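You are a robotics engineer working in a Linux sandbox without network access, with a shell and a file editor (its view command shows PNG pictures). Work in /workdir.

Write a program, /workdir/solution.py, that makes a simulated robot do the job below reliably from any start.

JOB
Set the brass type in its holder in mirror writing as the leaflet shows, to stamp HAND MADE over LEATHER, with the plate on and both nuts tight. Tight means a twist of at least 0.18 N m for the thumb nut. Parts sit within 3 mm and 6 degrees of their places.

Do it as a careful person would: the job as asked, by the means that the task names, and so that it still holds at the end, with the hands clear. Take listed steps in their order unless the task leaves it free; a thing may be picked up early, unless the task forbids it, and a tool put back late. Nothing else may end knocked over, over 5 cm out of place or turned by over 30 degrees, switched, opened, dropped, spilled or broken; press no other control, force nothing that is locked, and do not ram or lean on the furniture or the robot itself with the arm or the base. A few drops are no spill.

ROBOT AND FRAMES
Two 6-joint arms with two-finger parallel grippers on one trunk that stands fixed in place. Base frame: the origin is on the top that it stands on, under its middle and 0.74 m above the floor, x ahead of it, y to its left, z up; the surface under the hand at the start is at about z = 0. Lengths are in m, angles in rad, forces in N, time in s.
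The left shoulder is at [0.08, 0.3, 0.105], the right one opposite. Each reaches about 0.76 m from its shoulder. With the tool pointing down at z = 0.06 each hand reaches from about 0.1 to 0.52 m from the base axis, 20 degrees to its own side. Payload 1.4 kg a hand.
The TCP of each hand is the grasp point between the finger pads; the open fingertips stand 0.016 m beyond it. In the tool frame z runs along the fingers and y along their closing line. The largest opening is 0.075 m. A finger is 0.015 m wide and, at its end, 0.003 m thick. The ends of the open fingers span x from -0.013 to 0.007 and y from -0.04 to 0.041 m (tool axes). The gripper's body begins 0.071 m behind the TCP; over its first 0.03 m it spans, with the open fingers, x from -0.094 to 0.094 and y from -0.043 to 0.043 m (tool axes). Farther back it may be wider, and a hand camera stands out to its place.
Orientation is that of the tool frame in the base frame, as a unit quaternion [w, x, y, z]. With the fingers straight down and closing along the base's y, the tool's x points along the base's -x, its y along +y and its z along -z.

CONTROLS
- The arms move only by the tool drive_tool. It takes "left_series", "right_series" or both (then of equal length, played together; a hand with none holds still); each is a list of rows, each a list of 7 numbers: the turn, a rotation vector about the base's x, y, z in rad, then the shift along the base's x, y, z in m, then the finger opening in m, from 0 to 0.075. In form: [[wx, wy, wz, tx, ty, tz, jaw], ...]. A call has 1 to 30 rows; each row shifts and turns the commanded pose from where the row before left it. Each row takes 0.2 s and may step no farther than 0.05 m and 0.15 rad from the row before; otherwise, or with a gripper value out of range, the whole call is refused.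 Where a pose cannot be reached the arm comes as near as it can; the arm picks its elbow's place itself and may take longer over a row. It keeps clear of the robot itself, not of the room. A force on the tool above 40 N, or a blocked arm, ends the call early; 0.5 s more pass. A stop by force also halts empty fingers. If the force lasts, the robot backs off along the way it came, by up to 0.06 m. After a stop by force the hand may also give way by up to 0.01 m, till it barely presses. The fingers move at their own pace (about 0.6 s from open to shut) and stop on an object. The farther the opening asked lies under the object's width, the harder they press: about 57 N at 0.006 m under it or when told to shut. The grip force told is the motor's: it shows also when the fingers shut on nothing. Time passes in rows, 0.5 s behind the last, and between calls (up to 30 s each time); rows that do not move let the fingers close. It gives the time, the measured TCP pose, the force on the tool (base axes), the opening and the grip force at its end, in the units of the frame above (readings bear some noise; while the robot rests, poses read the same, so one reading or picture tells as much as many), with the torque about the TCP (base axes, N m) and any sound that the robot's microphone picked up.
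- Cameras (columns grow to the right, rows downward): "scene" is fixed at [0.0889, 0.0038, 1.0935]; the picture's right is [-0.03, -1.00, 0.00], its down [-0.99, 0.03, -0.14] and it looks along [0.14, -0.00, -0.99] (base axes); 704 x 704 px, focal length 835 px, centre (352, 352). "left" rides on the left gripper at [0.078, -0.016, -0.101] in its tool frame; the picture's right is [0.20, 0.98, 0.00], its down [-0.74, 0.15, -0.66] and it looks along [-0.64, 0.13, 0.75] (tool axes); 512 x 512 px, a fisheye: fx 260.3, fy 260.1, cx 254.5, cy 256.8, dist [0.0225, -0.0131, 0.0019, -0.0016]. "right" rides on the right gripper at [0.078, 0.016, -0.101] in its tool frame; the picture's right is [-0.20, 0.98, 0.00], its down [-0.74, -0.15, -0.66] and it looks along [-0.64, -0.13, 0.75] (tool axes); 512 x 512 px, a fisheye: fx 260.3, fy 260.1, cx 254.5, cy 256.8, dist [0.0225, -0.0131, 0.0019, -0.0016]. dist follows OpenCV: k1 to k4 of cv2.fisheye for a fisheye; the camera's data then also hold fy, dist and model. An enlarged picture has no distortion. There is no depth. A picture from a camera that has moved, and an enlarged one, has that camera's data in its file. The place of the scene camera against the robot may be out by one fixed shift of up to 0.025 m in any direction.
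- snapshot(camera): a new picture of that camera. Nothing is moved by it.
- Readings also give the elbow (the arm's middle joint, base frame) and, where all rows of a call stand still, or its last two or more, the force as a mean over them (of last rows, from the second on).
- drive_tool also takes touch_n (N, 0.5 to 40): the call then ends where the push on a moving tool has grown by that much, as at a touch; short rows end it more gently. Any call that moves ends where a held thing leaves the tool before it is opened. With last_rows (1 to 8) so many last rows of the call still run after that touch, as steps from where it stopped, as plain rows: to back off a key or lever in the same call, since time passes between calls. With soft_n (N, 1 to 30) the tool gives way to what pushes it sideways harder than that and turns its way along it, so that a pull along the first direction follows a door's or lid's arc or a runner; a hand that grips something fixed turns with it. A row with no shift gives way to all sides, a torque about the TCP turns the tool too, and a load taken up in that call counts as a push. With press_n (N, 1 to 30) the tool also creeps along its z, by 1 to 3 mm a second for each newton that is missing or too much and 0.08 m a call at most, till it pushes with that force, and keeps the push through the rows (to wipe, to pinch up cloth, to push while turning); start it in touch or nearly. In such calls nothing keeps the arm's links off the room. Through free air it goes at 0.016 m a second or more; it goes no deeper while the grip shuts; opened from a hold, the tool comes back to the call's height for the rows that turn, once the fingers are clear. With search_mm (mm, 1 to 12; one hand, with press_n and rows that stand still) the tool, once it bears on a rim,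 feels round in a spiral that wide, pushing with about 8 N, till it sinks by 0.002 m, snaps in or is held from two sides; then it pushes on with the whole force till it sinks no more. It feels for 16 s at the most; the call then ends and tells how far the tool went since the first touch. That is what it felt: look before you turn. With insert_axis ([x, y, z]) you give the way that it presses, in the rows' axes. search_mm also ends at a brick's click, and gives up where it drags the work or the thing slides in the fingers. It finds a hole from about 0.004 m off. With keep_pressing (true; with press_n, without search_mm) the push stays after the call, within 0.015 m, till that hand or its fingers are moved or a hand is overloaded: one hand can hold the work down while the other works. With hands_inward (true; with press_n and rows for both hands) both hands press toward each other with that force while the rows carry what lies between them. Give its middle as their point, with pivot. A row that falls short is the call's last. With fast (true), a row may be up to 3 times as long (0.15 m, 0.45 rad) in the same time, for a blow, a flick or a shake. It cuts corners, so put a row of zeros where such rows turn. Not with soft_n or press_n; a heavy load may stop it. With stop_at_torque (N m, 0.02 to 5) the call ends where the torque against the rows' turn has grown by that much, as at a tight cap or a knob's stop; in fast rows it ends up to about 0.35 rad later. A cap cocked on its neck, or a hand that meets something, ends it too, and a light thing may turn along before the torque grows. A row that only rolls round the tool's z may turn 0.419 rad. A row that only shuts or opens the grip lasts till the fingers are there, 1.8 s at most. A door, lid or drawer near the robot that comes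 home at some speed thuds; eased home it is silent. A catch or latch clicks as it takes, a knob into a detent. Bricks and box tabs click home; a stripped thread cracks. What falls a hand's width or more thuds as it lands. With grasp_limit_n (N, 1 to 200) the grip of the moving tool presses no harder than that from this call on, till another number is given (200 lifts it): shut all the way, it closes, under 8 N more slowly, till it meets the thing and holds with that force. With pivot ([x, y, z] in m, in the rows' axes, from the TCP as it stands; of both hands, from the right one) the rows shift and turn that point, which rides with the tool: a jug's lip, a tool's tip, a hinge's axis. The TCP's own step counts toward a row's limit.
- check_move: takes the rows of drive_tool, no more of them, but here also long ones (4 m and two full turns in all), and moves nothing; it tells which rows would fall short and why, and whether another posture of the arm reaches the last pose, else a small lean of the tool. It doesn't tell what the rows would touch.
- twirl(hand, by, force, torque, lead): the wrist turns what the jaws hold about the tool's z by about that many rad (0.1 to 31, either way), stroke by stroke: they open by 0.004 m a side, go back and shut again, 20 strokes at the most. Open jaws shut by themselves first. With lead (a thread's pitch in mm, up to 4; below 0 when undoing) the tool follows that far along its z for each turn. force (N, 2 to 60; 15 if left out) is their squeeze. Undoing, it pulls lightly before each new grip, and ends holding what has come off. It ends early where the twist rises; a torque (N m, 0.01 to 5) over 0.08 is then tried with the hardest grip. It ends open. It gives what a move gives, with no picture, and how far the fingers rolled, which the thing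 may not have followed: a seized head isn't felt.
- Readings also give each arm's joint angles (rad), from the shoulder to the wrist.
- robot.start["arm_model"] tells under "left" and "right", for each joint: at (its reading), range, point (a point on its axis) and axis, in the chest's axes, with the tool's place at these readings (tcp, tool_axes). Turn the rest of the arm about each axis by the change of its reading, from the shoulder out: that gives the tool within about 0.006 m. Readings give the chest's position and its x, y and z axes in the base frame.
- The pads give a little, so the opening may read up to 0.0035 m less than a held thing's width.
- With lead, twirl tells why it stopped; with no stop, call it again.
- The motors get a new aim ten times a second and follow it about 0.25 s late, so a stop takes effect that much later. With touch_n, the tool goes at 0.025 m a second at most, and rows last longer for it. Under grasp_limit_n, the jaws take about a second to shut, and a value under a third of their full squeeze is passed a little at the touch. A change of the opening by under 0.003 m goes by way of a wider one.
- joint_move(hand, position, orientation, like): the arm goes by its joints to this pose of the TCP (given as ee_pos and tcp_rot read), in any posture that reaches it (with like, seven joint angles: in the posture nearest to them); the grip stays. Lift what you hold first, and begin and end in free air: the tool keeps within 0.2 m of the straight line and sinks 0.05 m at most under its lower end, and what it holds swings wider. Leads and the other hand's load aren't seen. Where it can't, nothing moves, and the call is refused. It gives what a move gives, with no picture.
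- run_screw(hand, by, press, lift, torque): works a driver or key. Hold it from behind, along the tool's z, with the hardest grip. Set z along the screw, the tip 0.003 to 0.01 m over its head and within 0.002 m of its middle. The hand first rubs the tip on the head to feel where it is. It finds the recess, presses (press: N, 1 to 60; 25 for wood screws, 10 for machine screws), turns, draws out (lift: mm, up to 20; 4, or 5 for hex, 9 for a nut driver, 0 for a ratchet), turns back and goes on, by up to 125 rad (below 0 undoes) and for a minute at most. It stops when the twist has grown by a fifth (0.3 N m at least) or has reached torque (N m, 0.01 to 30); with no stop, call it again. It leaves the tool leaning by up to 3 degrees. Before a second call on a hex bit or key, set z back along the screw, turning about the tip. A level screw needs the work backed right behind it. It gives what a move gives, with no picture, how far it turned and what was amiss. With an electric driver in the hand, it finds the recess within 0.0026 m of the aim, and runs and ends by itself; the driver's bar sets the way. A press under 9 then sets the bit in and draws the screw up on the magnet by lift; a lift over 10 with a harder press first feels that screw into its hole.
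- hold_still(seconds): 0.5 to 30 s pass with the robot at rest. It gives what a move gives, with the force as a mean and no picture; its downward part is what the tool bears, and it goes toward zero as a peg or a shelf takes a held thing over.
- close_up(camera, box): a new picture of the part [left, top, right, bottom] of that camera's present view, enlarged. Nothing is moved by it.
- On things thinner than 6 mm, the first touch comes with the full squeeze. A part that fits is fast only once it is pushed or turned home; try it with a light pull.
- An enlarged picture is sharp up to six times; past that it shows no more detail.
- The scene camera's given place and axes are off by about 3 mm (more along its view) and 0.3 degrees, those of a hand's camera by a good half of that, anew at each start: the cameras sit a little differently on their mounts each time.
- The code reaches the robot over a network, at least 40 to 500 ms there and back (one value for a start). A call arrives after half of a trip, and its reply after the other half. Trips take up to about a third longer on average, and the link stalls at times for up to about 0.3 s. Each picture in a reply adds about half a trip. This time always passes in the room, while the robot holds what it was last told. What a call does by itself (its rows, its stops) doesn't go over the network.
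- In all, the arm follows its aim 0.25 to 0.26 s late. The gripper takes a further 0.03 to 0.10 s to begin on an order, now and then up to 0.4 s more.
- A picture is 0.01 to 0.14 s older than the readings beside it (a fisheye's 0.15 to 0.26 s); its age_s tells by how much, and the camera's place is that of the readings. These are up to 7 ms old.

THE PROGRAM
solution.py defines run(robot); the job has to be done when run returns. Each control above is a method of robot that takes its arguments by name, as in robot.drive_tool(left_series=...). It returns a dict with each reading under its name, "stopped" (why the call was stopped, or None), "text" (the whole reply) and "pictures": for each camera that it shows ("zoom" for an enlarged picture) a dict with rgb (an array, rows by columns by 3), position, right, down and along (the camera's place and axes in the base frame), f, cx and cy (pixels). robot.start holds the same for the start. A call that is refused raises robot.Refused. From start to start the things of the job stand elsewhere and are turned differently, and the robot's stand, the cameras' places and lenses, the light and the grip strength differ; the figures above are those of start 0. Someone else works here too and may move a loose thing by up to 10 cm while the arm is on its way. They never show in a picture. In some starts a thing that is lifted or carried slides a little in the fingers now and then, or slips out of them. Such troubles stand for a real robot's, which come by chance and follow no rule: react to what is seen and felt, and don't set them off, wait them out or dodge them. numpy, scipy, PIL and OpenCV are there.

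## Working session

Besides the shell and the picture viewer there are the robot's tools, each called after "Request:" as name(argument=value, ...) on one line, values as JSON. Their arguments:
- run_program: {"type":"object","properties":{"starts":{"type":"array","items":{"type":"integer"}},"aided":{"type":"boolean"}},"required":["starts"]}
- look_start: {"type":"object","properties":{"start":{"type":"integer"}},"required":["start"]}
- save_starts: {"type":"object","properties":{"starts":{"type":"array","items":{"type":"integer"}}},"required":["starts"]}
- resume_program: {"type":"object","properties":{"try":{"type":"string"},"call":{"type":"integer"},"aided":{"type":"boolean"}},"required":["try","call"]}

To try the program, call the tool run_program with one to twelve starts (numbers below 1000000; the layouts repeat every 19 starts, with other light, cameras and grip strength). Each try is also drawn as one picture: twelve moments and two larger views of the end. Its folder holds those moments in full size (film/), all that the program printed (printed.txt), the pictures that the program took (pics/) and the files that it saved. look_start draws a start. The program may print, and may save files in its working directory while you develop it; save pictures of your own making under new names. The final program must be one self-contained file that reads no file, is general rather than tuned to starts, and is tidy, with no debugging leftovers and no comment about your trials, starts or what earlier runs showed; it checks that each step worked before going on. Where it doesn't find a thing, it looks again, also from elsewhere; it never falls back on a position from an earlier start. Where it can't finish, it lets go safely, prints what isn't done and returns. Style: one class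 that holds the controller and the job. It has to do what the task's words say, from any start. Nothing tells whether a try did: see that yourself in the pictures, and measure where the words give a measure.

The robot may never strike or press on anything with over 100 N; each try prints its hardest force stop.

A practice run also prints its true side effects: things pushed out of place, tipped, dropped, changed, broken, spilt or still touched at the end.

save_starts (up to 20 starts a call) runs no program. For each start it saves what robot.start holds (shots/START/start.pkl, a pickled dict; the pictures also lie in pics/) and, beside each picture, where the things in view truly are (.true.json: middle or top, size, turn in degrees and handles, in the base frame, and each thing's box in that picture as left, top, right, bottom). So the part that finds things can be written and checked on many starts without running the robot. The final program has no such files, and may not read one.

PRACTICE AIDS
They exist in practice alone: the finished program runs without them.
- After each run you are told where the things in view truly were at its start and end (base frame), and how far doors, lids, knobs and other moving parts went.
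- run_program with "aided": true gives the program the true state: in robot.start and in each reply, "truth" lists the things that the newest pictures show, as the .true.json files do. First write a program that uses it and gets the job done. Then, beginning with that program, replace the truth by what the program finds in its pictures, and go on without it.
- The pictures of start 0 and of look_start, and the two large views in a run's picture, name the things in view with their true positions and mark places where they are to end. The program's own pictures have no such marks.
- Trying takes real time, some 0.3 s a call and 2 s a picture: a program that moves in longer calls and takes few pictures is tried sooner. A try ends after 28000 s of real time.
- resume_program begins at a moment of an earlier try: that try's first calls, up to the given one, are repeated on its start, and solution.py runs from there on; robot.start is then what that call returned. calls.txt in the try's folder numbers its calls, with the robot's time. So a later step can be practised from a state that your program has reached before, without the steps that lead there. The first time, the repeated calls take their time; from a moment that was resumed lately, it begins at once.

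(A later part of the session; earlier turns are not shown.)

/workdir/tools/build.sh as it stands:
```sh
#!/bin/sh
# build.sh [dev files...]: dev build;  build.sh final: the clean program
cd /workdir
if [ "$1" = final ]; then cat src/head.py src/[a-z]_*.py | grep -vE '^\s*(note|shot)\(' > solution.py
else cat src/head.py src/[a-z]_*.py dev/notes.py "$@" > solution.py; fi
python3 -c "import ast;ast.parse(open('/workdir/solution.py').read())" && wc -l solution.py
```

```bash
cd /workdir && cat src/g_motion.py src/i_plan.py
```

```text
class Trouble(Exception):
    """A step has not worked; the table has to be looked over again."""


class TypeSetter:
    """Sets the type, puts the plate on and tightens the nuts.

    The world is the scene camera's frame. Each arm is calibrated against it with its own camera,
    and every grip and insertion is aimed from a fresh picture of that camera.
    """

    def __init__(self, robot):
        self.robot = robot
        self.arms = [Record(name=name, side=side, error=np.zeros(len(ERROR_SPREAD)), from_world=np.eye(4),
                            lead=np.zeros(6), jaw=WIDE_OPEN, held=None, parked=False, calibrated=False,
                            lens=view_of(robot.start["pictures"][name])) for name, side in SIDE.items()]
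        self.take_readings(robot.start)
        for arm in self.arms:
            arm.aim, arm.mount = arm.q, inv(true_tool(arm, arm.q)) @ arm.lens.read
        self.slab = self.leaflet = self.holder = self.plate = None
        self.scene_shift = np.eye(4)
        self.parts = []             # the loose pieces and nuts
        self.doubted = []           # the places where a part was not found from close by
        self.lost = []              # the places near which a part has been lost since the last search
        self.likely = None          # how likely a missing part is at each place of the table
        self.holder_sure = False    # whether the holder was found when it was last looked for
        self.type_checked = True    # whether the holder has been looked over since its type may have been upset
        self.filled = set()         # the pockets that hold their piece
        self.plate_on = False
        self.nuts_on = {}           # for each stud with a nut, whether that is tight
        self.shunned = []           # the arms and postures with which a step has failed
        self.barred = []            # those that the robot does not allow, with their elbow room
        self.unrest = 0.0           # grows while the job comes no further, so that plans vary
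        self.last_trouble = None
        self.random = np.random.default_rng(0)

    # ------------------------------------------------------------ moving

    def take_readings(self, reply):
        for arm in self.arms:
            R = Rotation.from_quat(np.roll(reply[arm.name + "_tcp_rot"], -1)).as_matrix()
            arm.q = joint_angles(arm.side, pose(R, reply[arm.name + "_ee_pos"]))
            arm.width, arm.torque = reply[arm.name + "_grip_width"], np.array(reply[arm.name + "_torque"])
        return reply

    def rows_for(self, arm, path, rest=1):
        """The rows that take the arm from its aim through the path, leading each joint by its friction."""
        poses = [joint_frames(arm.side, arm.aim + arm.lead)[1]]
        for q in path:
            arm.lead, arm.aim = np.clip(arm.lead + 1.5 * (q - arm.aim), -FRICTION, FRICTION), q
            poses.append(joint_frames(arm.side, q + arm.lead)[1])
        poses += poses[-1:] * rest
        return [np.r_[turn_of(B[:3, :3] @ A[:3, :3].T), B[:3, 3] - A[:3, 3], arm.jaw].tolist()
                for A, B in zip(poses, poses[1:])]

    def follow(self, arm, path, rest=1, **options):
        """Drives along a path of joint readings; tells whether it came to the end without a stop."""
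        rows, arm.parked = self.rows_for(arm, path, rest), False
        for first in range(0, len(rows), 30):
            reply = self.take_readings(self.robot.drive_tool(**{arm.name + "_series": rows[first:first + 30]}, **options))
            if arm.held and arm.jaw == 0 and arm.width < arm.held.width - 0.007:
                note("slip", said(reply), true_tool(arm, arm.q)[:3, 3].round(3))
                self.lose(arm.held.part, true_tool(arm, arm.q)[:3, 3])
                opening, arm.held, arm.aim = arm.held.width + 0.008, None, arm.q
                self.grip(arm, min(opening, WIDE_OPEN))
                raise Trouble("a part slipped out of the fingers")
            if reply["stopped"]:
                note("stopped", reply["stopped"], reply[arm.name + "_contact_force"])
                arm.aim = arm.q
                return False
        return True

    def move(self, arm, T, step=0.012, **options):
        """Takes the tool straight to the pose T."""
        start = true_tool(arm, arm.aim)
        way = twist_of(inv(start) @ T)
        n = math.ceil(max(np.linalg.norm(way[:3]) / step, np.linalg.norm(way[3:]) / 0.1, 1))
        first, last = readings_for(arm, start) - arm.aim, readings_for(arm, T)
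        path = [readings_for(arm, start @ twist(way * k / n)) - first * (1 - k / n) for k in range(1, n)]
        return self.follow(arm, [*path, last], **options)

    @staticmethod
    def descent(arm, T, height):
        """The joint readings on a way down to that height over T that ends with each joint moving one set way.

        So the joints' friction leaves the same offset each time, and a measured miss can be aimed off.
        """
        heights = np.linspace(HOVER - 0.008, height, 2 + int((HOVER - 0.008 - height) / 0.011))
        top, *path = [readings_for(arm, shift(z=z) @ T) for z in (HOVER, *heights)]
        way = np.where(top - path[0] > -0.002, 1, -1)
        return [path[0] + way * np.maximum(abs(top - path[0]), 0.014), *path]

    def hover(self, arm, T, opening=None):
        """Brings the hand over the pose T, to where it can look."""
        top, *path = self.descent(arm, T, LOOKOUT)
        self.travel(arm, top, opening, path)
        arm.aim = arm.q

    def come_down(self, arm, T, height=0.0):
        """Draws straight up from close by and comes down anew, to that height over the pose T."""
        path, here = self.descent(arm, T, height), true_tool(arm, arm.aim)
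        rise = max(0.0, T[2, 3] + LOOKOUT - here[2, 3])
        up = [readings_for(arm, shift(z=z) @ here) for z in np.linspace(0, rise, 1 + int(rise / 0.01))[1:]]
        if not self.follow(arm, up + self.joint_path(arm, [[arm.aim, *up][-1], path[0]]) + path[1:]):
            raise Trouble("the hand was stopped on its way down")

    def home_in(self, arm, T, tries=2):
        """Makes up for what the hand lacks of the pose T, if that is much; gives the twist that is still lacking."""
        for _ in range(tries):
            if apart(true_tool(arm, arm.q), T) > 0.0028:
                note("home in", (twist_of(inv(T) @ true_tool(arm, arm.q)) * MMDEG).round(1))
                arm.aim = arm.q
                self.move(arm, T, step=0.003)
        return twist_of(inv(true_tool(arm, arm.q)) @ T)

    def lift(self, arm, height, step=0.012):
        if not self.move(arm, shift(z=height) @ true_tool(arm, arm.aim), step):
            raise Trouble("the hand was stopped as it rose")

    def grip(self, arm, opening, force=200):
        arm.jaw = opening
        self.follow(arm, [], rest=2, grasp_limit_n=force)

    @staticmethod
    def joint_path(arm, corners):
        """Joint readings from corner to corner, in steps that a row can take."""
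        path = []
        for a, b in zip(corners, corners[1:]):
            poses = [joint_frames(arm.side, q)[1] for q in np.linspace(a, b, 7)]
            steps = np.array([twist_of(inv(A) @ B) for A, B in zip(poses, poses[1:])]).reshape(-1, 2, 3)
            n = math.ceil(6 * (np.linalg.norm(steps, axis=2) / (0.033, 0.125)).max())
            path += list(np.linspace(a, b, n + 1)[1:])
        return path

    @staticmethod
    def raised(arm, q, rise, pull):
        """The joint readings with the tool higher, and drawn by up to pull toward the middle of the arm's reach."""
        tool = joint_frames(arm.side, q)[1]
        out = tool[:2, 3] - (0.06, 0.3 * arm.side)
        T = shift(*unit(out) * np.clip(0.25 - np.linalg.norm(out), -pull, pull), rise) @ tool
        return np.clip(joint_angles(arm.side, T), *EASY_REACH)

    def held_back(self, arm, path):
        """The last step of a path at which the robot would hold the arm back to keep it off itself, or -1."""
        steps = np.unique(np.linspace(0, len(path) - 1, 30).round().astype(int))
        rows = self.rows_for(changed(arm, aim=arm.q), [path[k] for k in steps], rest=0)
        listed = re.search(r"fall short: row ([\d, ]+)", self.robot.check_move(**{arm.name + "_series": rows})["text"])
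        note("check", arm.name, len(path), listed and listed[1])
        return steps[int(listed[1].split(",")[-1]) - 1] if listed else -1

    def allowed(self, arm, T, opening):
        """Whether the robot lets the hand come down to the pose T; if not, such postures are barred."""
        low, high = readings_for(arm, T), readings_for(arm, shift(z=HOVER) @ T)
        room = min(elbow_room(arm, low), elbow_room(arm, high))
        if room > ROOMY:
            return True
        outside = self.raised(arm, high, 0.02, 0.08)
        path = [*np.linspace(arm.q, outside, 12), *np.linspace(outside, high, 6)[1:], (low + high) / 2, low,
                low + 0.04 * (low - outside)]
        if self.held_back(changed(arm, jaw=opening), path) < len(path) - 4:
            return True
        self.barred.append((arm.name, low, room))
        return False

    def way_to(self, arm, goal):
        """The path to the joint readings goal that keeps best clear of everything."""
        room, start = self.obstacles(arm), arm.q
        width, wide_berth = arm.width if arm.held else max(arm.jaw, arm.width), 0.022 if arm.calibrated else 0.04
        at_start, at_goal = (self.clearance(arm, q, width, room, arm.held) for q in (start, goal))

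        def way(rise, pull, via=()):
            over = [self.raised(arm, q, rise, pull) for q in (start, goal)] if rise else []
            path = self.joint_path(arm, [start, *over[:1], *via, *over[1:], goal]) or [goal]
            free = np.array([self.clearance(arm, q, width, room, arm.held) for q in
                             np.r_[path, (np.r_[[start], path][:-1] + path) / 2]])
            own = np.array([elbow_room(arm, q) for q in path])
            return Record(path=path, least=free.min(), plain=own.min() > ROOMY and not via,
                          cost=100 * (np.maximum(wide_berth - np.r_[free, own], 0) ** 2).sum() + 0.2 * rise + 0.001 * len(path))

        ways = [way(*over) for over in ((0, 0), (0.035, 0), (0.015, 0.08), (0.07, 0.04), (0.12, 0.1))]
        good, bearable = min(wide_berth / 2, at_start - 0.003, at_goal - 0.003), min(0.0, at_start) - 0.002
        for least in [max(good, bearable)] * 60 + [bearable] * 15:
            if (best := min(ways, key=lambda way: way.cost)).least > least:
                note("travel", arm.name, len(best.path), "least %.3f" % best.least, len(ways))
                if best.plain or self.held_back(arm, best.path) < min(2, len(best.path) - 1):
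                    return best.path
                best.cost, best.least = np.inf, -np.inf
            via = np.clip((start + goal) / 2 + self.random.normal(0, 0.4, 6), *EASY_REACH)
            ways.append(way(self.random.choice((0, 0.015, 0.05)), self.random.choice((0, 0.08)), [via]))
        self.shunned.append((arm.name, goal))
        raise Trouble("there is no free way for the hand")

    def travel(self, arm, goal, opening=None, onward=()):
        """Goes to the joint readings goal, and on through more of them."""
        arm.aim, arm.jaw = arm.q, arm.jaw if opening is None else opening
        if not self.follow(arm, [*self.way_to(arm, goal), *onward]) \
                or apart(true_tool(arm, arm.q), true_tool(arm, arm.aim)) > 0.02:
            raise Trouble("the hand did not get where it was sent")

    @staticmethod
    def parking(arm):
        heading = 1.8 * arm.side
        place = (0.06 + 0.37 * math.cos(heading), 0.3 * arm.side + 0.37 * math.sin(heading), 0.12)
        return joint_angles(arm.side, pose(rz(heading) @ ry(-0.3) @ DOWN, place))

    def swing_aside(self):
        """Takes both arms from where they start out to the sides."""
        paths = [self.joint_path(arm, [arm.q, self.parking(arm)]) for arm in self.arms]
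        count = max(map(len, paths))
        self.take_readings(self.robot.drive_tool(**{arm.name + "_series": self.rows_for(arm, path, count - len(path))
                                                    for arm, path in zip(self.arms, paths)}))
        for arm in self.arms:
            arm.parked = True

    def park(self, but=None):
        """Takes the arms, but for that one, out to the sides."""
        for arm in self.arms:
            if arm is not but and not arm.parked:
                self.travel(arm, self.parking(arm))
                arm.parked = True

    # ------------------------------------------------------------ what is in the way

    def mounted(self, plate=True):
        """The solids of what has been put on the holder, in its frame."""
        solids = [s for pocket in self.filled for s in placed(PIECE_SEATS[pocket], PIECES[None].solids)]
        solids += placed(PLATE_SEAT, [PLATE_KIND.box]) * (plate and self.plate_on)
        return solids + [s for stud in self.nuts_on for s in placed(NUT_SEATS[stud], [cylinder(NUT_RADIUS, (-0.005, 0.01))])]

    def by_holder(self, T):
        return self.holder is not None and bool(beyond(self.holder, HOLDER_HALF, T[:3, 3]) < 0.03)

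    def stands(self):
        """The solids of the arms' bases and of the pole between them."""
        bases = [s for arm in self.arms for s in placed(inv(arm.from_world), ARM_BASES[arm.side])]
        return bases + placed(shift(*np.mean([arm.error[BASE_ERROR][:2] for arm in self.arms], axis=0)), POLE)

    def solids(self, without=None):
        """All that stands on the table, apart from the arms and that part."""
        loose = [part for part in self.parts + [self.plate] * (not self.plate_on) if part and part is not without]
        solids = self.stands() + placed(self.slab, SLAB.solids) + placed(self.leaflet, LEAFLET.solids)
        solids += placed(self.holder, HOLDER.solids + self.mounted()) if self.holder is not None else []
        return solids + [s for part in loose for s in placed(part.pose, PLATE.solids if part is self.plate else [part.kind.box])]

    def obstacles(self, arm=None, without=None):
        without = arm.held.part if arm and arm.held else without
        return stacked([FLOOR] + self.solids(without) + placed(self.slab, BARS))

    @staticmethod
    def clearance(arm, q, opening, room, held=None):
        """How far the arm, and what it holds, is from the nearest obstacle."""
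        points, radii = arm_balls(arm, q, opening)
        least = (gaps(room, points) - radii).min()
        if held:
            least = min(least, gaps(room, apply(true_tool(arm, q) @ held.pose, held.part.kind.cloud)).min())
        return float(least)

    # ------------------------------------------------------------ planning

    def seats(self, part):
        """The free seats on the holder that the part may take, as (place, pose)."""
        if part.kind is PLATE_KIND:
            return [(None, PLATE_SEAT), (None, PLATE_SEAT @ HALF_TURN)]
        if part.kind is NUT_KIND:
            return [(stud, seat @ pose(R)) for stud, seat in NUT_SEATS.items() if stud not in self.nuts_on
                    for R in headings(np.eye(3), 360, 30)]
        turns = [np.eye(4)] + [HALF_TURN] * (part.letter in SAME_HALF_TURNED)
        free = [pocket for pocket, letter in POCKETS.items() if pocket not in self.filled and part.letter in (letter, None)]
        return [(pocket, PIECE_SEATS[pocket] @ T) for pocket in free[:3] for T in turns]

    def stages(self, part):
        """The ways of putting the part down: the plate on its bars, others at the freest spot of each zone of the table."""
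        kind = part.kind
        if kind is PLATE_KIND:
            poses = [self.slab @ PLATE_ON_BARS @ T for T in (np.eye(4), HALF_TURN)]
            return [Record(pose=T, rest=0, floor=T[2, 3] - PLATE_THICKNESS, cost=0.0) for T in poses]
        local = box_corners(np.arange(-0.32, 0.321, 0.01), np.arange(-0.23, 0.1, 0.01), (0,))
        cells = apply(self.slab, local)
        cells[:, 2] = floor_under(self.slab, cells)
        things = [s for s in self.solids(part) if distance([s], apply(self.slab, (0, 0, -0.006))) > 0]
        room = stacked(things + placed(self.slab, BARS))
        free = np.minimum(gaps(room, cells + 0.011 * UP), abs(beyond(self.slab, SLAB_HALF, cells)) + 0.012)
        worth = np.minimum(free, 0.06) - 0.05 * np.linalg.norm(cells - self.holder[:3, 3], axis=1)
        worth += self.unrest * 0.02 * self.random.random(len(cells))
        zones = (local[:, 0] + 0.325) // 0.13 * 2 + (local[:, 1] > -SLAB_HALF[1])
        best = [np.argmax(np.where(zones == zone, worth, -1)) for zone in np.unique(zones)]
        radius = np.linalg.norm(kind.corners[:, :2], axis=1).max()
        return [Record(pose=resting(kind.corners, R, cells[k], cells[k, 2]), rest=rest, floor=cells[k, 2],
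                       cost=0.5 * np.linalg.norm(cells[k] - part.pose[:3, 3]) + 0.01 / min(free[k], 0.06))
                for k in best if free[k] > radius + 0.02
                for rest, base in enumerate(kind.rests[:3]) for R in headings(base, 360, 30)]

    def strain(self, arm, T, opening, room):
        """How near to its limits and to obstacles the arm comes on its way down to T; infinite if too near."""
        low = readings_for(arm, T)
        if leeway(low) < 0.07 or leeway(high := readings_for(arm, shift(z=HOVER) @ T)) < 0.07:
            return np.inf
        own, gap = min(elbow_room(arm, low), elbow_room(arm, high)), np.inf
        if own < -0.016 or any(name == arm.name and own < least + 0.004 and np.linalg.norm(q - low) < 0.6
                               for name, q, least in self.barred):
            return np.inf
        for q in (low, 0.7 * low + 0.3 * high, high):
            if (gap := min(gap, self.clearance(arm, q, opening, room))) < 0.0005:
                return np.inf
        failed = sum(math.exp(-8 * ((q - high) ** 2).sum()) for other, q in self.shunned if other == arm.name)
        return 0.04 / min(leeway(low), leeway(high)) + 0.0006 / gap + 40 * max(0.0, 0.035 - own) \
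            + 2.5 * failed + self.unrest * self.random.random()

    def shuts_freely(self, arm, T, grip, room):
        """Whether the fingers can shut at the pose T without catching anything but the part."""
        q = readings_for(arm, T)
        return all(self.clearance(arm, q, opening, room) > 0 for opening in np.linspace(grip.width - 0.009, grip.opening, 4)[:-1])

    @staticmethod
    def detour(arm, T):
        """The cost of getting to the tool pose T from where the arm is."""
        return 0.4 * arm.parked + 0.06 * abs(readings_for(arm, T) - arm.q).sum()

    def best_target(self, task, arm, grip, moves):
        """The cheapest place for a part in this grip: its seat, or a stage from which fewer moves seat it."""
        best, kind = Record(cost=np.inf), task.part.kind
        if moves == 1:
            for place, seat in self.seats(task.part):
                R = seat[:3, :3] @ grip.pose[:3, :3]
                if abs(R[2, 1]) < 0.2 and kind.leans[0] < math.atan2(-R[2, 0], -R[2, 2]) < kind.leans[1]:
                    T = self.holder @ shift(z=max(kind.release, 0.003) + 2 * task.slack) @ seat @ grip.pose
                    cost = max(self.strain(arm, T, grip.width + more, task.room) for more in (-0.002, 0.008))
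                    best = Record(cost=cost, place=place, seat=seat, tool=T) if cost < best.cost else best
            return best
        for stage in task.stages:
            known = task.costs.get(key := (id(stage), moves - 1), moves - 2)
            if stage.rest and moves == 2 or 1 + stage.cost + known >= best.cost:
                continue
            for T in settings_down(kind, stage, grip.pose):
                cost = 1 + stage.cost + 2 * angle(T[:3, 2], stage.pose[:3, 2]) ** 2
                if cost + known < best.cost:
                    cost += self.strain(arm, T @ grip.pose, grip.width + GAP, task.room)
                if cost + known < best.cost:
                    if key not in task.costs:
                        task.costs[key] = known = self.best_grip(task, stage.pose, kind.grips[stage.rest], moves - 1).cost
                    if cost + known < best.cost:
                        best = Record(cost=cost + known, stage=stage, pose=T, seat=None, tool=T @ grip.pose)
        return best

    def best_grip(self, task, T, grips, moves, to_beat=None):
        """The cheapest grip on the part at the pose T from which that many moves seat it.

        With a plan to beat this is the first move, and the way from where the arms are counts too.
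        """
        best = to_beat or Record(cost=np.inf)
        for grip, arm in itertools.product(sorted(grips, key=lambda grip: grip.cost), self.arms):
            key, cost = (id(grip.plain), arm.name, moves), grip.cost
            if cost + task.costs.get(key, moves - 1) >= best.cost:
                continue
            cost += self.strain(arm, T @ grip.approach, grip.opening, task.room)
            cost += self.detour(arm, T @ grip.approach) if to_beat else 0
            if cost + moves - 1 < best.cost and (not to_beat or self.shuts_freely(arm, T @ grip.approach, grip, task.room)):
                if key not in task.costs:
                    task.costs[key] = self.best_target(task, arm, grip.plain, moves).cost
                if cost + task.costs[key] < best.cost:
                    best = Record(cost=cost + task.costs[key], part=task.part, arm=arm, grip=grip, moves=moves)
        return best

    def task_for(self, part, moves, slack=0.0):
        """What planning needs to know about one part; slack is how far the fingers may brush what is there."""
        return Record(part=part, room=self.obstacles(without=part) + np.float32((0, 0, 0, slack)), slack=slack,
                      costs={}, stages=self.stages(part) if moves > 1 else [])

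    def plan_moves(self, parts, slack):
        """The part that is the easiest to seat, with the arm and the grip for its first move; or None."""
        best = Record(cost=np.inf)
        parts = sorted(parts, key=lambda part: min(apart(part.pose, true_tool(arm, arm.q)) + arm.parked for arm in self.arms))
        for cramped, moves in itertools.product((False, True), (1, 2, 3, 4)):
            for part in (part for part in parts if moves > 1 or not part.askew):
                grips = grips_on(part.kind, part.pose[:3, :3])
                grips = cramped_grips(grips, part.pose[2, :3]) if cramped else grips
                before, best = best, self.best_grip(self.task_for(part, moves, slack), part.pose, grips, moves, best)
                if moves > 1 and best is not before:
                    break
            if best.cost < 2.5 + (1.5 + 2 * self.unrest) * moves:
                break
        return best if best.cost < np.inf else None

    def plan_grab(self, parts, slack):
        """The easiest way of just getting hold of one of the parts, so as to set it down in the open; or None."""
        best = Record(cost=np.inf)
        for leans in ((0.0,), (0.3, -0.3, 0.55, -0.55)):
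            for part in parts:
                room = self.task_for(part, 1, slack).room
                for grip, arm in itertools.product(grabs_on(part, leans), self.arms):
                    if grip.cost < best.cost:
                        T = part.pose @ grip.pose
                        cost = grip.cost + self.strain(arm, T, grip.opening, room)
                        if cost < best.cost and (cost := cost + self.detour(arm, T)) < best.cost \
                                and self.shuts_freely(arm, T, grip, room):
                            best = Record(cost=cost, part=part, arm=arm, grip=grip, moves=0)
            if best.cost < np.inf:
                return best
        return None

    def plan(self, parts, slack=0.0):
        """What to take next, and how: first what lies askew, last what cannot be seated from where it lies; or None."""
        small = [part for part in parts if part.kind is not PLATE_KIND]
        plates = [part for part in parts if part.kind is PLATE_KIND]
        for planner, among, more in ((self.plan_grab, [part for part in small if part.askew], 0.001),
                                     (self.plan_moves, [part for part in small if not part.askew] + plates, 0.0),
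                                     (self.plan_moves, plates, 0.003),
                                     (self.plan_grab, [part for part in small if part.seen_close], 0.002)):
            for _ in range(10):
                if (plan := planner(among, slack + more)) is None:
                    break
                if self.allowed(plan.arm, plan.part.pose @ plan.grip.approach, plan.grip.opening):
                    return plan
        return None

    def open_place_for(self, arm):
        """Where a part can be let go of just as it was taken up, but for its heading; or None."""
        held, best = arm.held, Record(cost=np.inf)
        task, taken = self.task_for(held.part, 2), held.taken_at @ held.pose
        for stage in task.stages:
            T = resting(held.part.kind.corners, stage.pose[:3, :3] @ taken[:3, :3], stage.pose[:3, 3], stage.floor)
            T = shift(z=max(0.002, stage.floor + 0.011 - apply(T @ inv(held.pose), PAD)[2])) @ T
            if not stage.rest and stage.cost < best.cost:
                cost = stage.cost + self.strain(arm, T @ inv(held.pose), arm.width + 2 * GAP, task.room)
                best = Record(cost=cost, stage=stage, pose=T, seat=None, tool=T @ inv(held.pose)) if cost < best.cost else best
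        return best if best.cost < np.inf else None

    def nearest_target(self, arm, first):
        """The place for the held part from which the fewest moves, but at least that many, seat it; or None."""
        grip = Record(pose=inv(arm.held.pose), width=arm.held.width)
        for moves, slack in itertools.product(range(first, 5), (0, 0.0015)):
            best = self.best_target(self.task_for(arm.held.part, moves, slack), arm, grip, moves)
            if best.cost < np.inf:
                return best
        return None

    def target_for(self, arm):
        """Where the held part goes next. An unread piece, or a plate that has been dropped, is first put down."""
        held, part = arm.held, arm.held.part
        first = 2 if part.askew or part.kind is PIECE_KIND and part.letter is None else 1
        for _ in range(10):
            target = self.open_place_for(arm) if held.blind else self.nearest_target(arm, first)
            if target is None and not held.blind and part.kind is not PLATE_KIND:
                target = self.open_place_for(arm)
            if target is None:
                break
            if self.allowed(arm, target.tool, arm.width + GAP):
                return target
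        raise Trouble(f"there is no place for a {part.kind.name} as it is held")

    def stroke_round(self, stud):
        """The arm that can turn farthest round a stud, and its tool's poses on the holder for one such stroke."""
        room, strokes = self.obstacles(), []
        for arm, (pitch, worth) in itertools.product(self.arms, ((0.0, 1.0), (-0.25, 0.5), (0.25, 0.5))):
            poses = [NUT_SEATS[stud] @ pose(rz(-a)) @ nut_grip(pitch) for a in np.arange(0, 4 * np.pi, STROKE_STEP)]
            for free, run in itertools.groupby(poses, lambda T: self.strain(arm, self.holder @ T, NUT_OPENING, room) < np.inf
                                               and elbow_room(arm, readings_for(arm, self.holder @ T)) > 0.012):
                if free and len(stroke := list(run)[1:-1]) > 3:
                    strokes.append((len(stroke) * worth * (1.3 - 0.3 * arm.parked), arm, stroke))
        note("strokes", [(round(w), a.name, len(s), tool_note(s[0])[:9]) for w, a, s in strokes])
        if not strokes:
            raise Trouble("a nut is out of reach")
        return max(strokes, key=lambda s: s[0])[1:]
```

```bash
cd /workdir && cat src/head.py src/f_hand.py dev/notes.py dev/full.py dev/drop.py
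```

```text
import itertools
import math
import re
from types import SimpleNamespace as Record

import cv2
import numpy as np
from scipy import sparse
from scipy.linalg import block_diag
from scipy.optimize import linprog
from scipy.spatial import ConvexHull
from scipy.spatial.transform import Rotation


# ---------------------------------------------------------------- the hand and its grips

WIDE_OPEN, FINGERTIP = 0.075, 0.0158
PAD = np.array([0.0, 0.0, 0.0115])      # the middle of what the fingertips pinch, in the tool's frame
FRICTION = np.array([0.002, 0.003, 0.002, 0.003, 0.003, 0.003])     # how far each joint trails its command
HOVER = 0.045                           # from how high the hand comes down on a place
LOOKOUT = 0.033                         # at what height it stops on the way, to look
GAP = 0.011                             # how much wider than a part the fingers open
PITCHES = np.radians([-29, -24, -13, 0, 7, 14, 21, 29, 37, 44, 51])         # above zero the camera's side is lowered

# One finger, shut; the rest of the hand as balls (x, y, z, radius).
FINGER = np.array([(x, y, FINGERTIP - h) for h in (0, 0.005, 0.01, 0.016, 0.024, 0.033, 0.044, 0.056)
                   for x in np.linspace(-0.005 - 0.9 * h, 0.007, 3 + int(h / 0.008))
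                   for y in (0, np.interp(h, (0, 0.028, 0.065), (0.0023, 0.007, 0.022)))])
FINGER_SOLID = hull(FINGER)
PALM = np.array([(x, y, -0.066, 0.017) for x in np.linspace(-0.095, 0, 5) for y in (-0.032, 0, 0.032)]
                + [(0.08, y, -0.105, 0.03) for y in (-0.008, 0.008)] + [(0.04, 0, -0.1, 0.025)]
                + [(-0.044, 0, z, 0.04) for z in (-0.11, -0.14, -0.17)])
FLOOR = np.array([[0.0, 0.0, 1.0, 0.0]])
POLE = [cylinder(0.05, (0, 0.048)), cylinder(0.036, (0, 0.11)), box((-0.35, 0.022), (-0.025, 0.025), (0.1, 0.8))]
ARM_BASES = {side: [cylinder(0.036, (0, 0.145), (0.06, 0.3 * side))] for side in SIDE.values()}
BODY = stacked(POLE + [s for solids in ARM_BASES.values() for s in solids])
# What the robot keeps apart, as balls: the hand with its camera's lead, and the shoulder with the upper arm.
WHOLE_HAND = np.r_[PALM * (1, 1.25, 1, 1) + (0, 0, 0, 0.004), [(0.04, y, -0.22, 0.045) for y in (-0.02, 0.02)]]
UPPER_ARM = np.r_[[(0, 0, 0, 0.044)], np.linspace((-0.029, 0, 0.037, 0.056), (0.048, 0, 0.218, 0.056), 8)]
ROOMY = 0.045       # with that much elbow room there is no need to ask the robot


def finger_solids(tool, opening):
    return [(FINGER_SOLID * [1, s, 1, 1]) @ inv(tool @ shift(y=s * opening / 2)) for s in (1, -1)]


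def arm_balls(arm, q, opening):
    """The hand and forearm in the world, as middles and radii."""
    places, tool = joint_frames(arm.side, q + joint_error(q, arm.error))
    finger = FINGER + [0, opening / 2, 0]
    points = np.r_[apply(tool, np.r_[finger, finger * [1, -1, 1], PALM[:, :3]]), np.linspace(places[2], places[3], 6)]
    return apply(inv(arm.from_world), points), np.r_[np.zeros(2 * len(finger)), PALM[:, 3], [0.045] * 6]


def elbow_room(arm, q):
    """About how far the hand is from where the robot would hold it back from its own arm or its body."""
    places, tool = joint_frames(arm.side, q)
    hand, radii = apply(tool, np.r_[WHOLE_HAND[:, :3], [PAD]]), np.r_[WHOLE_HAND[:, 3], 0.015]
    upper_arm = apply(pose(rz(q[0]) @ ry(q[1]), places[1]), UPPER_ARM[:, :3])
    own_arm = (np.linalg.norm(hand[:, None] - upper_arm, axis=2) - UPPER_ARM[:, 3]).min(1)
    forearm = gaps(BODY, np.linspace(places[2], places[3], 6)).min() - 0.025
    return min((np.minimum(gaps(BODY, hand), own_arm) - radii).min(), forearm)


def arm_solids(arm):
    """The links of an arm where it stands."""
    places, tool = joint_frames(arm.side, arm.q)
    cube = box_corners(*[(-0.04, 0.04)] * 3)
    links = [hull(np.r_[a + cube, b + cube]) for a, b in zip(places[1:4], places[2:5])]
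    return links + placed(tool, [box((-0.11, 0.11), (-0.06, 0.06), (-0.2, 0.02))])


def grips_on(kind, R):
    """The tool's poses, in the part's frame, for taking a part that rests with the turn R."""
    grips, up = [], R[2]
    lowest = (kind.corners @ up).min() + kind.floor_gap
    for axis, width, pinch, doubt in kind.holds:
        for y, pitch in itertools.product((axis, -axis), PITCHES) if abs(axis @ up) < 0.6 else ():
            z = -unit(up - y * (y @ up))
            tool = np.c_[np.cross(y, z), y, z] @ ry(-pitch)
            T = pose(tool, pinch - tool @ PAD)
            tip = apply(T, box_corners((-0.005, 0.007), (-width / 2, width / 2), (FINGERTIP,)))
            T[:3, 3] -= z * max(0, lowest - (tip @ up).min())
            grips.append(Record(pose=T, approach=T, width=width, opening=width + GAP, blind=False,
                                cost=doubt + 0.5 * (pitch - kind.best_pitch) ** 2))
            grips[-1].plain = grips[-1]
    return grips


def cramped_grips(grips, up):
    """The grips made off the middle, higher or askew; the closing fingers then square the part up."""
    found = []
    for grip, aside, higher, skew, lean in itertools.product(grips, (0, 0.004, -0.004), (0, 0.003),
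                                                             (0, 0.3, -0.3), (0, 0.28, -0.28)):
        level = np.cross(grip.pose[:3, 1], up)
        T = shift(*aside * level + higher * up) @ grip.pose
        pad = shift(*apply(T, PAD))
        found.append(changed(grip, pose=T, approach=pad @ pose(turn(skew * up) @ turn(lean * level)) @ inv(pad) @ T,
                             opening=grip.opening + 0.008 * (abs(skew) + abs(lean)),
                             cost=grip.cost + 60 * (abs(aside) + higher) + abs(skew) + 1.5 * abs(lean)))
    return found


def grabs_on(part, leans):
    """Grips across a part that lies any way, the best first; how it then sits in the fingers is not known."""
    corners, grabs = part.kind.corners @ part.pose[:3, :3].T, []
    axes = [part.pose[:3, :3] @ axis for axis, _, _, _ in part.kind.holds]
    narrowest = min(headings(np.eye(3), 180, 2), key=lambda R: np.ptp(corners @ R[:, 1]))
    width, to_part = min(width for _, width, _, _ in part.kind.holds), pose(part.pose[:3, :3].T)
    for heading, lean in itertools.product(headings(narrowest, 360, 15), leans):
        R = heading @ rx(lean)
        across = corners @ R[:, 1]
        cost = 1.5 * math.acos(min(1, abs(axes @ R[:, 1]).max())) + 20 * np.ptp(across) + abs(lean)
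        for pitch, aside, higher in itertools.product(PITCHES[1:-1:2], (0, 0.004, -0.004),
                                                      np.arange(-0.002, (corners @ R[:, 2]).max(), 0.003)):
            tool = R @ ry(-pitch) @ DOWN
            T = to_part @ pose(tool, R @ (aside, (across.min() + across.max()) / 2, higher) - tool @ PAD)
            grabs.append(Record(pose=T, approach=T, width=width, blind=True, opening=np.ptp(across) + GAP,
                                cost=cost + 70 * (abs(aside) + higher) + 0.5 * (pitch - 0.1) ** 2))
    return sorted(grabs, key=lambda grab: grab.cost)


def settings_down(kind, stage, grip):
    """The part's poses for letting go at a stage: level, or tipped so far that the hand need not lean too much."""
    R = stage.pose[:3, :3]
    if kind is NUT_KIND and stage.rest == 1:        # on edge, any part of its rim may be down
        R = R @ rz(-np.pi / 2 - math.atan2(grip[1, 2], grip[0, 2]))
    tool = R @ grip[:3, :3]
    if abs(tool[2, 1]) > 0.25:
        return []
    pitch = math.atan2(-tool[2, 0], -tool[2, 2])
    most = kind.tips[2] if stage.rest else abs(grip[:2, 1]) @ kind.tips[:2]
    tips = {pitch - min(max(pitch, low), high) for low, high in np.radians([(-20, 40), (-27, 44), (-33, 47)])}
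    return [resting(kind.corners, turn(tool[:, 1] * tip) @ R, stage.pose[:3, 3], stage.floor)
            for tip in tips if abs(tip) < most]


def kind_of(name, shape, corners, fit, rests, spans, holds, **more):
    """A kind of part. Each hold is a closing line, the width along it, the point to pinch and a cost."""
    low, high = corners.min(0), corners.max(0)
    kind = Record(name=name, shape=shape, corners=corners, fit=fit, rests=rests, box=box(*zip(low, high)),
                  templates=None,
                  turns=[headings(R, span, 10) for R, span in zip(rests, spans)],
                  cloud=box_corners(*[np.linspace(a, b, 2 + int((b - a) / 0.014)) for a, b in zip(low, high)]),
                  holds=[(np.array(axis, float), width, np.array(pinch), cost) for axis, width, pinch, cost in holds],
                  **more)
    kind.grips = [grips_on(kind, R) for R in rests]
    return kind


# Heights over a part's seat: at entry it first meets the holder, it is pushed toward release, and within inside it is on.
# Tipped by up to tips (upright about its x or y, or lying), it falls back. The hand seats it at a pitch within leans.
PIECE_KIND = kind_of("piece", PIECES[None], PIECE_CORNERS, fit_piece, PIECE_RESTS, (180, 360, 360, 180),
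                     [((0, 1, 0), 0.0159, (0, 0, 0.0065), 0), ((1, 0, 0), 0.0159, (0, 0, 0.0055), 0.1),
                      ((0, 0, 1), 0.0253, (0, 0, 0), 0.3)],
                     tumbles=[swing(UP, z) @ R for z in directions(180) for R in headings(np.eye(3), 180, 15)], least_score=0.55,
                     floor_gap=0.0025, best_pitch=0.2, tips=(0.5, 0.39, 0.45), leans=(-0.3, 0.56),
                     entry=POCKET_DEPTH, inside=(-0.006, 0.0028), release=0.003)
NUT_KIND = kind_of("nut", NUT, NUT_CORNERS, fit_nut, NUT_RESTS, (10, 180),
                   [((*xy, 0), 2 * NUT_RADIUS, (0, 0, 0), 0) for xy in ring(1, 12)[:6]]
                   + [((0, 0, 1), 2 * NUT_HALF, (0, 0, 0), 0.3)],
                   tumbles=[swing(UP, z) for z in directions(400)[:200]], least_score=0.62,
                   floor_gap=0.003, best_pitch=0.0, tips=(0.7, 0.7, 0.27), leans=(-0.08, 0.08),
                   entry=0.009, inside=(-0.004, 0.0072), release=0.0005)
PLATE_KIND = kind_of("plate", PLATE, box_corners((-0.138, 0.138), (-0.0292, 0.0292), (-PLATE_THICKNESS, 0)),
                     fit_plate, [np.eye(3)], (180,),
                     [((0, 1, 0), width, (x, 0, -0.002), 8 * abs(x) + cost) for x in (0, -0.03, 0.03)
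                      for width, cost in ((2 * PLATE_HALF[1], 0), (0.0157, 0.3))],
                     least_score=0.55, floor_gap=-0.002, best_pitch=0.05, tips=(0.05, 0.05, 0), leans=(-0.45, 0.56),
                     entry=0.0175, inside=(-0.003, 0.0095), release=0.004)


def shape_of(part):
    return PIECES[part.letter] if part.kind is PIECE_KIND else part.kind.shape


# A piece is eased into its pocket by one corner. Each step: how far toward that corner along x and y and
# how high over the seat (mm), and how far it leans that way along x and y (rad).
EASING = np.array([(-1, -2, 13, 0.06, 0.11), (-2, -3.5, 13, 0.12, 0.22), (-2, -3.5, 10, 0.12, 0.22),
                   (-2, -3.5, 6.5, 0.12, 0.22), (0, -3.5, 6.5, 0.12, 0.22), (2, -3.5, 6, 0.12, 0.22),
                   (4, -3.5, 5.5, 0.12, 0.22), (4, -3.5, 5.5, 0.12, 0.22), (2, -2, 5, 0.06, 0.22),
                   (1, 0, 4.5, 0.03, 0.22), (1, 2, 4.5, 0, 0.22), (1, 4, 4.5, 0, 0.22), (1, 5, 4, 0, 0.22),
                   (0.5, 4, 3, 0, 0.15), (0.5, 3, 2, 0, 0.07), (0, 2, 0, 0, 0), (0, 0, -2, 0, 0)]) * (1e-3, 1e-3, 1e-3, 1, 1)


def eased(seat, corner, x, y, z, lean_x, lean_y):
    """A piece's pose on the holder at one step of EASING toward the corner (the signs of x and y)."""
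    foot = shift(*seat[:3, 3]) @ shift(z=PIECE_BOTTOM)
    R = rx(-lean_y * corner[1]) @ ry(lean_x * corner[0])
    return foot @ pose(R, (x * corner[0], y * corner[1], z)) @ inv(foot) @ seat


def nut_grip(pitch):
    """The tool's pose over a nut's seat while it turns the nut."""
    R = DOWN @ ry(-pitch)
    return pose(R, (0.0006 + 0.006 * abs(pitch)) * UP - R @ PAD)


# The seats on the holder.
PLATE_SEAT = shift(z=PLATE_THICKNESS)
NUT_SEATS = {stud: shift(*stud, PLATE_SEAT[2, 3] + NUT_HALF) for stud in STUDS}
PIECE_SEATS = {pocket: shift(*pocket, -POCKET_DEPTH - PIECE_BOTTOM) for pocket in POCKETS}
NUT_GRIPPED, NUT_OPENING = 2 * NUT_RADIUS - 0.005, 2 * NUT_RADIUS + 0.014
STROKE_STEP = 0.135
FIRM, ENOUGH = 0.42, 0.29       # the twist to tighten to, and the one that will do if the work turns along first
HALF_TURN, OVERTURN = pose(rz(np.pi)), pose(rx(np.pi))
BAR_TO_RIM = 0.037      # how wide the plate is with one finger in a window
SAME_HALF_TURNED = ("H", "N", "*")
PATIENCE = 24       # so many steps in a row may bring the job no further




# ---- dev only
cv2.setNumThreads(1)
import time, os, pickle, traceback
MMDEG=np.array([1e3]*3+[180/np.pi]*3)
DEV=Record(t=0,n=0,t0=time.time(),robot=None,keep=set(),truth=None)
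np.set_printoptions(suppress=True,linewidth=200)
def note(*a):
    with open('log.txt','a') as f: print('%d %.0f/%.0f/%.0f'%(DEV.n,DEV.t,time.time()-DEV.t0,time.process_time()),*a,file=f)
def tool_note(T): return 'pitch %.0f side %.0f head %.0f'%(np.degrees(math.atan2(-T[2,0],-T[2,2])),np.degrees(math.asin(T[2,1])),np.degrees(math.atan2(T[1,0],T[0,0])))
def shot(name,view,items):
    im=cv2.resize(np.ascontiguousarray(view.rgb[:,:,::-1]),None,fx=1.5,fy=1.5,interpolation=cv2.INTER_CUBIC)
    for (shape,T),col in zip(items,itertools.cycle([(0,0,255),(0,255,0)])):
        P=seen_edges(view,shape,T)[0]
        for p in (pixels(view,apply(T,P))+.5)*1.5-.5 if len(P) else (): cv2.circle(im,tuple(np.round(p*8).astype(int)),9,col,-1,cv2.LINE_AA,3)
    cv2.imwrite('s%04d_%s.jpg'%(DEV.n,name),im,[1,85])
    if name in DEV.keep or name.endswith('bad'): pickle.dump(({k:v for k,v in vars(view).items() if k!='smooth'},[T for _,T in items]),open('v%04d_%s.pkl'%(DEV.n,name),'wb'))
class Spy:
    def __init__(s,r): s.r=r; s.start=r.start; s.Refused=r.Refused
    def __getattr__(s,k):
        def f(**kw):
            r=getattr(s.r,k)(**kw); DEV.n+=1; DEV.t=r.get('time_s',DEV.t); DEV.last=r
            with open('raw.pkl','ab') as fh: pickle.dump((DEV.n,k,kw,{a:b for a,b in r.items() if a not in('pictures','truth')}),fh)
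            return r
        return f
def run(robot):
    if 'BLOB' in globals():
        job=TypeSetter.__new__(TypeSetter); job.robot=Spy(robot); job.arms=[Record(held=None),Record(held=None)]; job.random=np.random.default_rng(0); job.doubted=[]; job.shunned=[]; job.lost=[]; job.barred=[]; job.likely=None; job.holder_sure=job.type_checked=True; job.last_trouble=None; restore(job,BLOB)
    else: job=TypeSetter(Spy(robot))
    try: main(job)
    except Exception: note(traceback.format_exc()); print('CRASH',traceback.format_exc()[-600:])
def main(job):
    if 'BLOB' in globals(): job.swing_aside=lambda:None; job.survey=lambda:job.__dict__.pop('survey')
    job.run()
def said(r): return ' | '.join(l for l in r['text'].split('\n') if not l.startswith(('left_','right_','time_s','chest')))[:500]
KINDS={k.name:k for k in (PIECE_KIND,NUT_KIND,PLATE_KIND)}
def pack(p): return p and {**{k:v for k,v in vars(p).items() if k!='view'},'kind':p.kind.name}
def unpack(d): return d and Record(**{'askew':False,'seen_close':False,**d,'kind':KINDS[d['kind']]})
def dump(job):
    d={k:v for k,v in vars(job).items() if k not in('robot','arms','parts','plate','random','swing_aside','survey')}
    d.update(parts=[pack(p) for p in job.parts],plate=pack(job.plate),arms=[{**vars(a),'held':None,'lens':changed(a.lens,rgb=None,smooth=None)} for a in job.arms],n=DEV.n)
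    pickle.dump(d,open('state%04d.pkl'%DEV.n,'wb'))
def restore(job,blob):
    import base64
    d=pickle.loads(base64.b64decode(blob)); DEV.n=d.pop('n')
    for a,x in zip(job.arms,d.pop('arms')): vars(a).update(x)
    vars(job).update(d); job.parts=[unpack(p) for p in d['parts']]; job.plate=unpack(d['plate'])
    if job.plate and hasattr(job.plate,'on_bars'): job.plate.askew=not vars(job.plate).pop('on_bars')
_step=TypeSetter.step
def step(self): dump(self); _step(self)
TypeSetter.step=step
DEV.keep={'held','rel','nut','plate','sweep','blocked'}
PATIENCE=12
_att=TypeSetter.attempt
def attempt(s,*a):
    if time.time()-DEV.t0>4800: raise RuntimeError('wall clock')
    return _att(s,*a)
TypeSetter.attempt=attempt
# practice of the recovery: lets a piece fall over the holder, in runs in which none has slipped by itself
DROP=Record(rng=np.random.default_rng(os.getpid()),slips=0,done=0)
DROP.at=sorted(DROP.rng.choice(np.arange(7,17),2,replace=False))
_note=note
def note(*a):
    if a and a[0]=='slip': DROP.slips+=1
    _note(*a)
_ease=TypeSetter.ease_in
def ease_in(s,arm,seat):
    if DROP.slips<=DROP.done<2 and len(s.filled)>=DROP.at[DROP.done]:
        DROP.done+=1
        s.hover(arm,shift(*DROP.rng.normal(0,.008,2),DROP.rng.uniform(0,.015))@s.holder@seat@inv(arm.held.pose))
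        note('DROP',DROP.done)
        s.robot.drive_tool(**{arm.name+'_series':[[0]*6+[0.03]]*3})
        s.grip(arm,0.0)
    _ease(s,arm,seat)
TypeSetter.ease_in=ease_in
```

```bash
cd /workdir && sh tools/build.sh dev/full.py && cp -r src /tmp/src_034
```

```text
2629 solution.py
```

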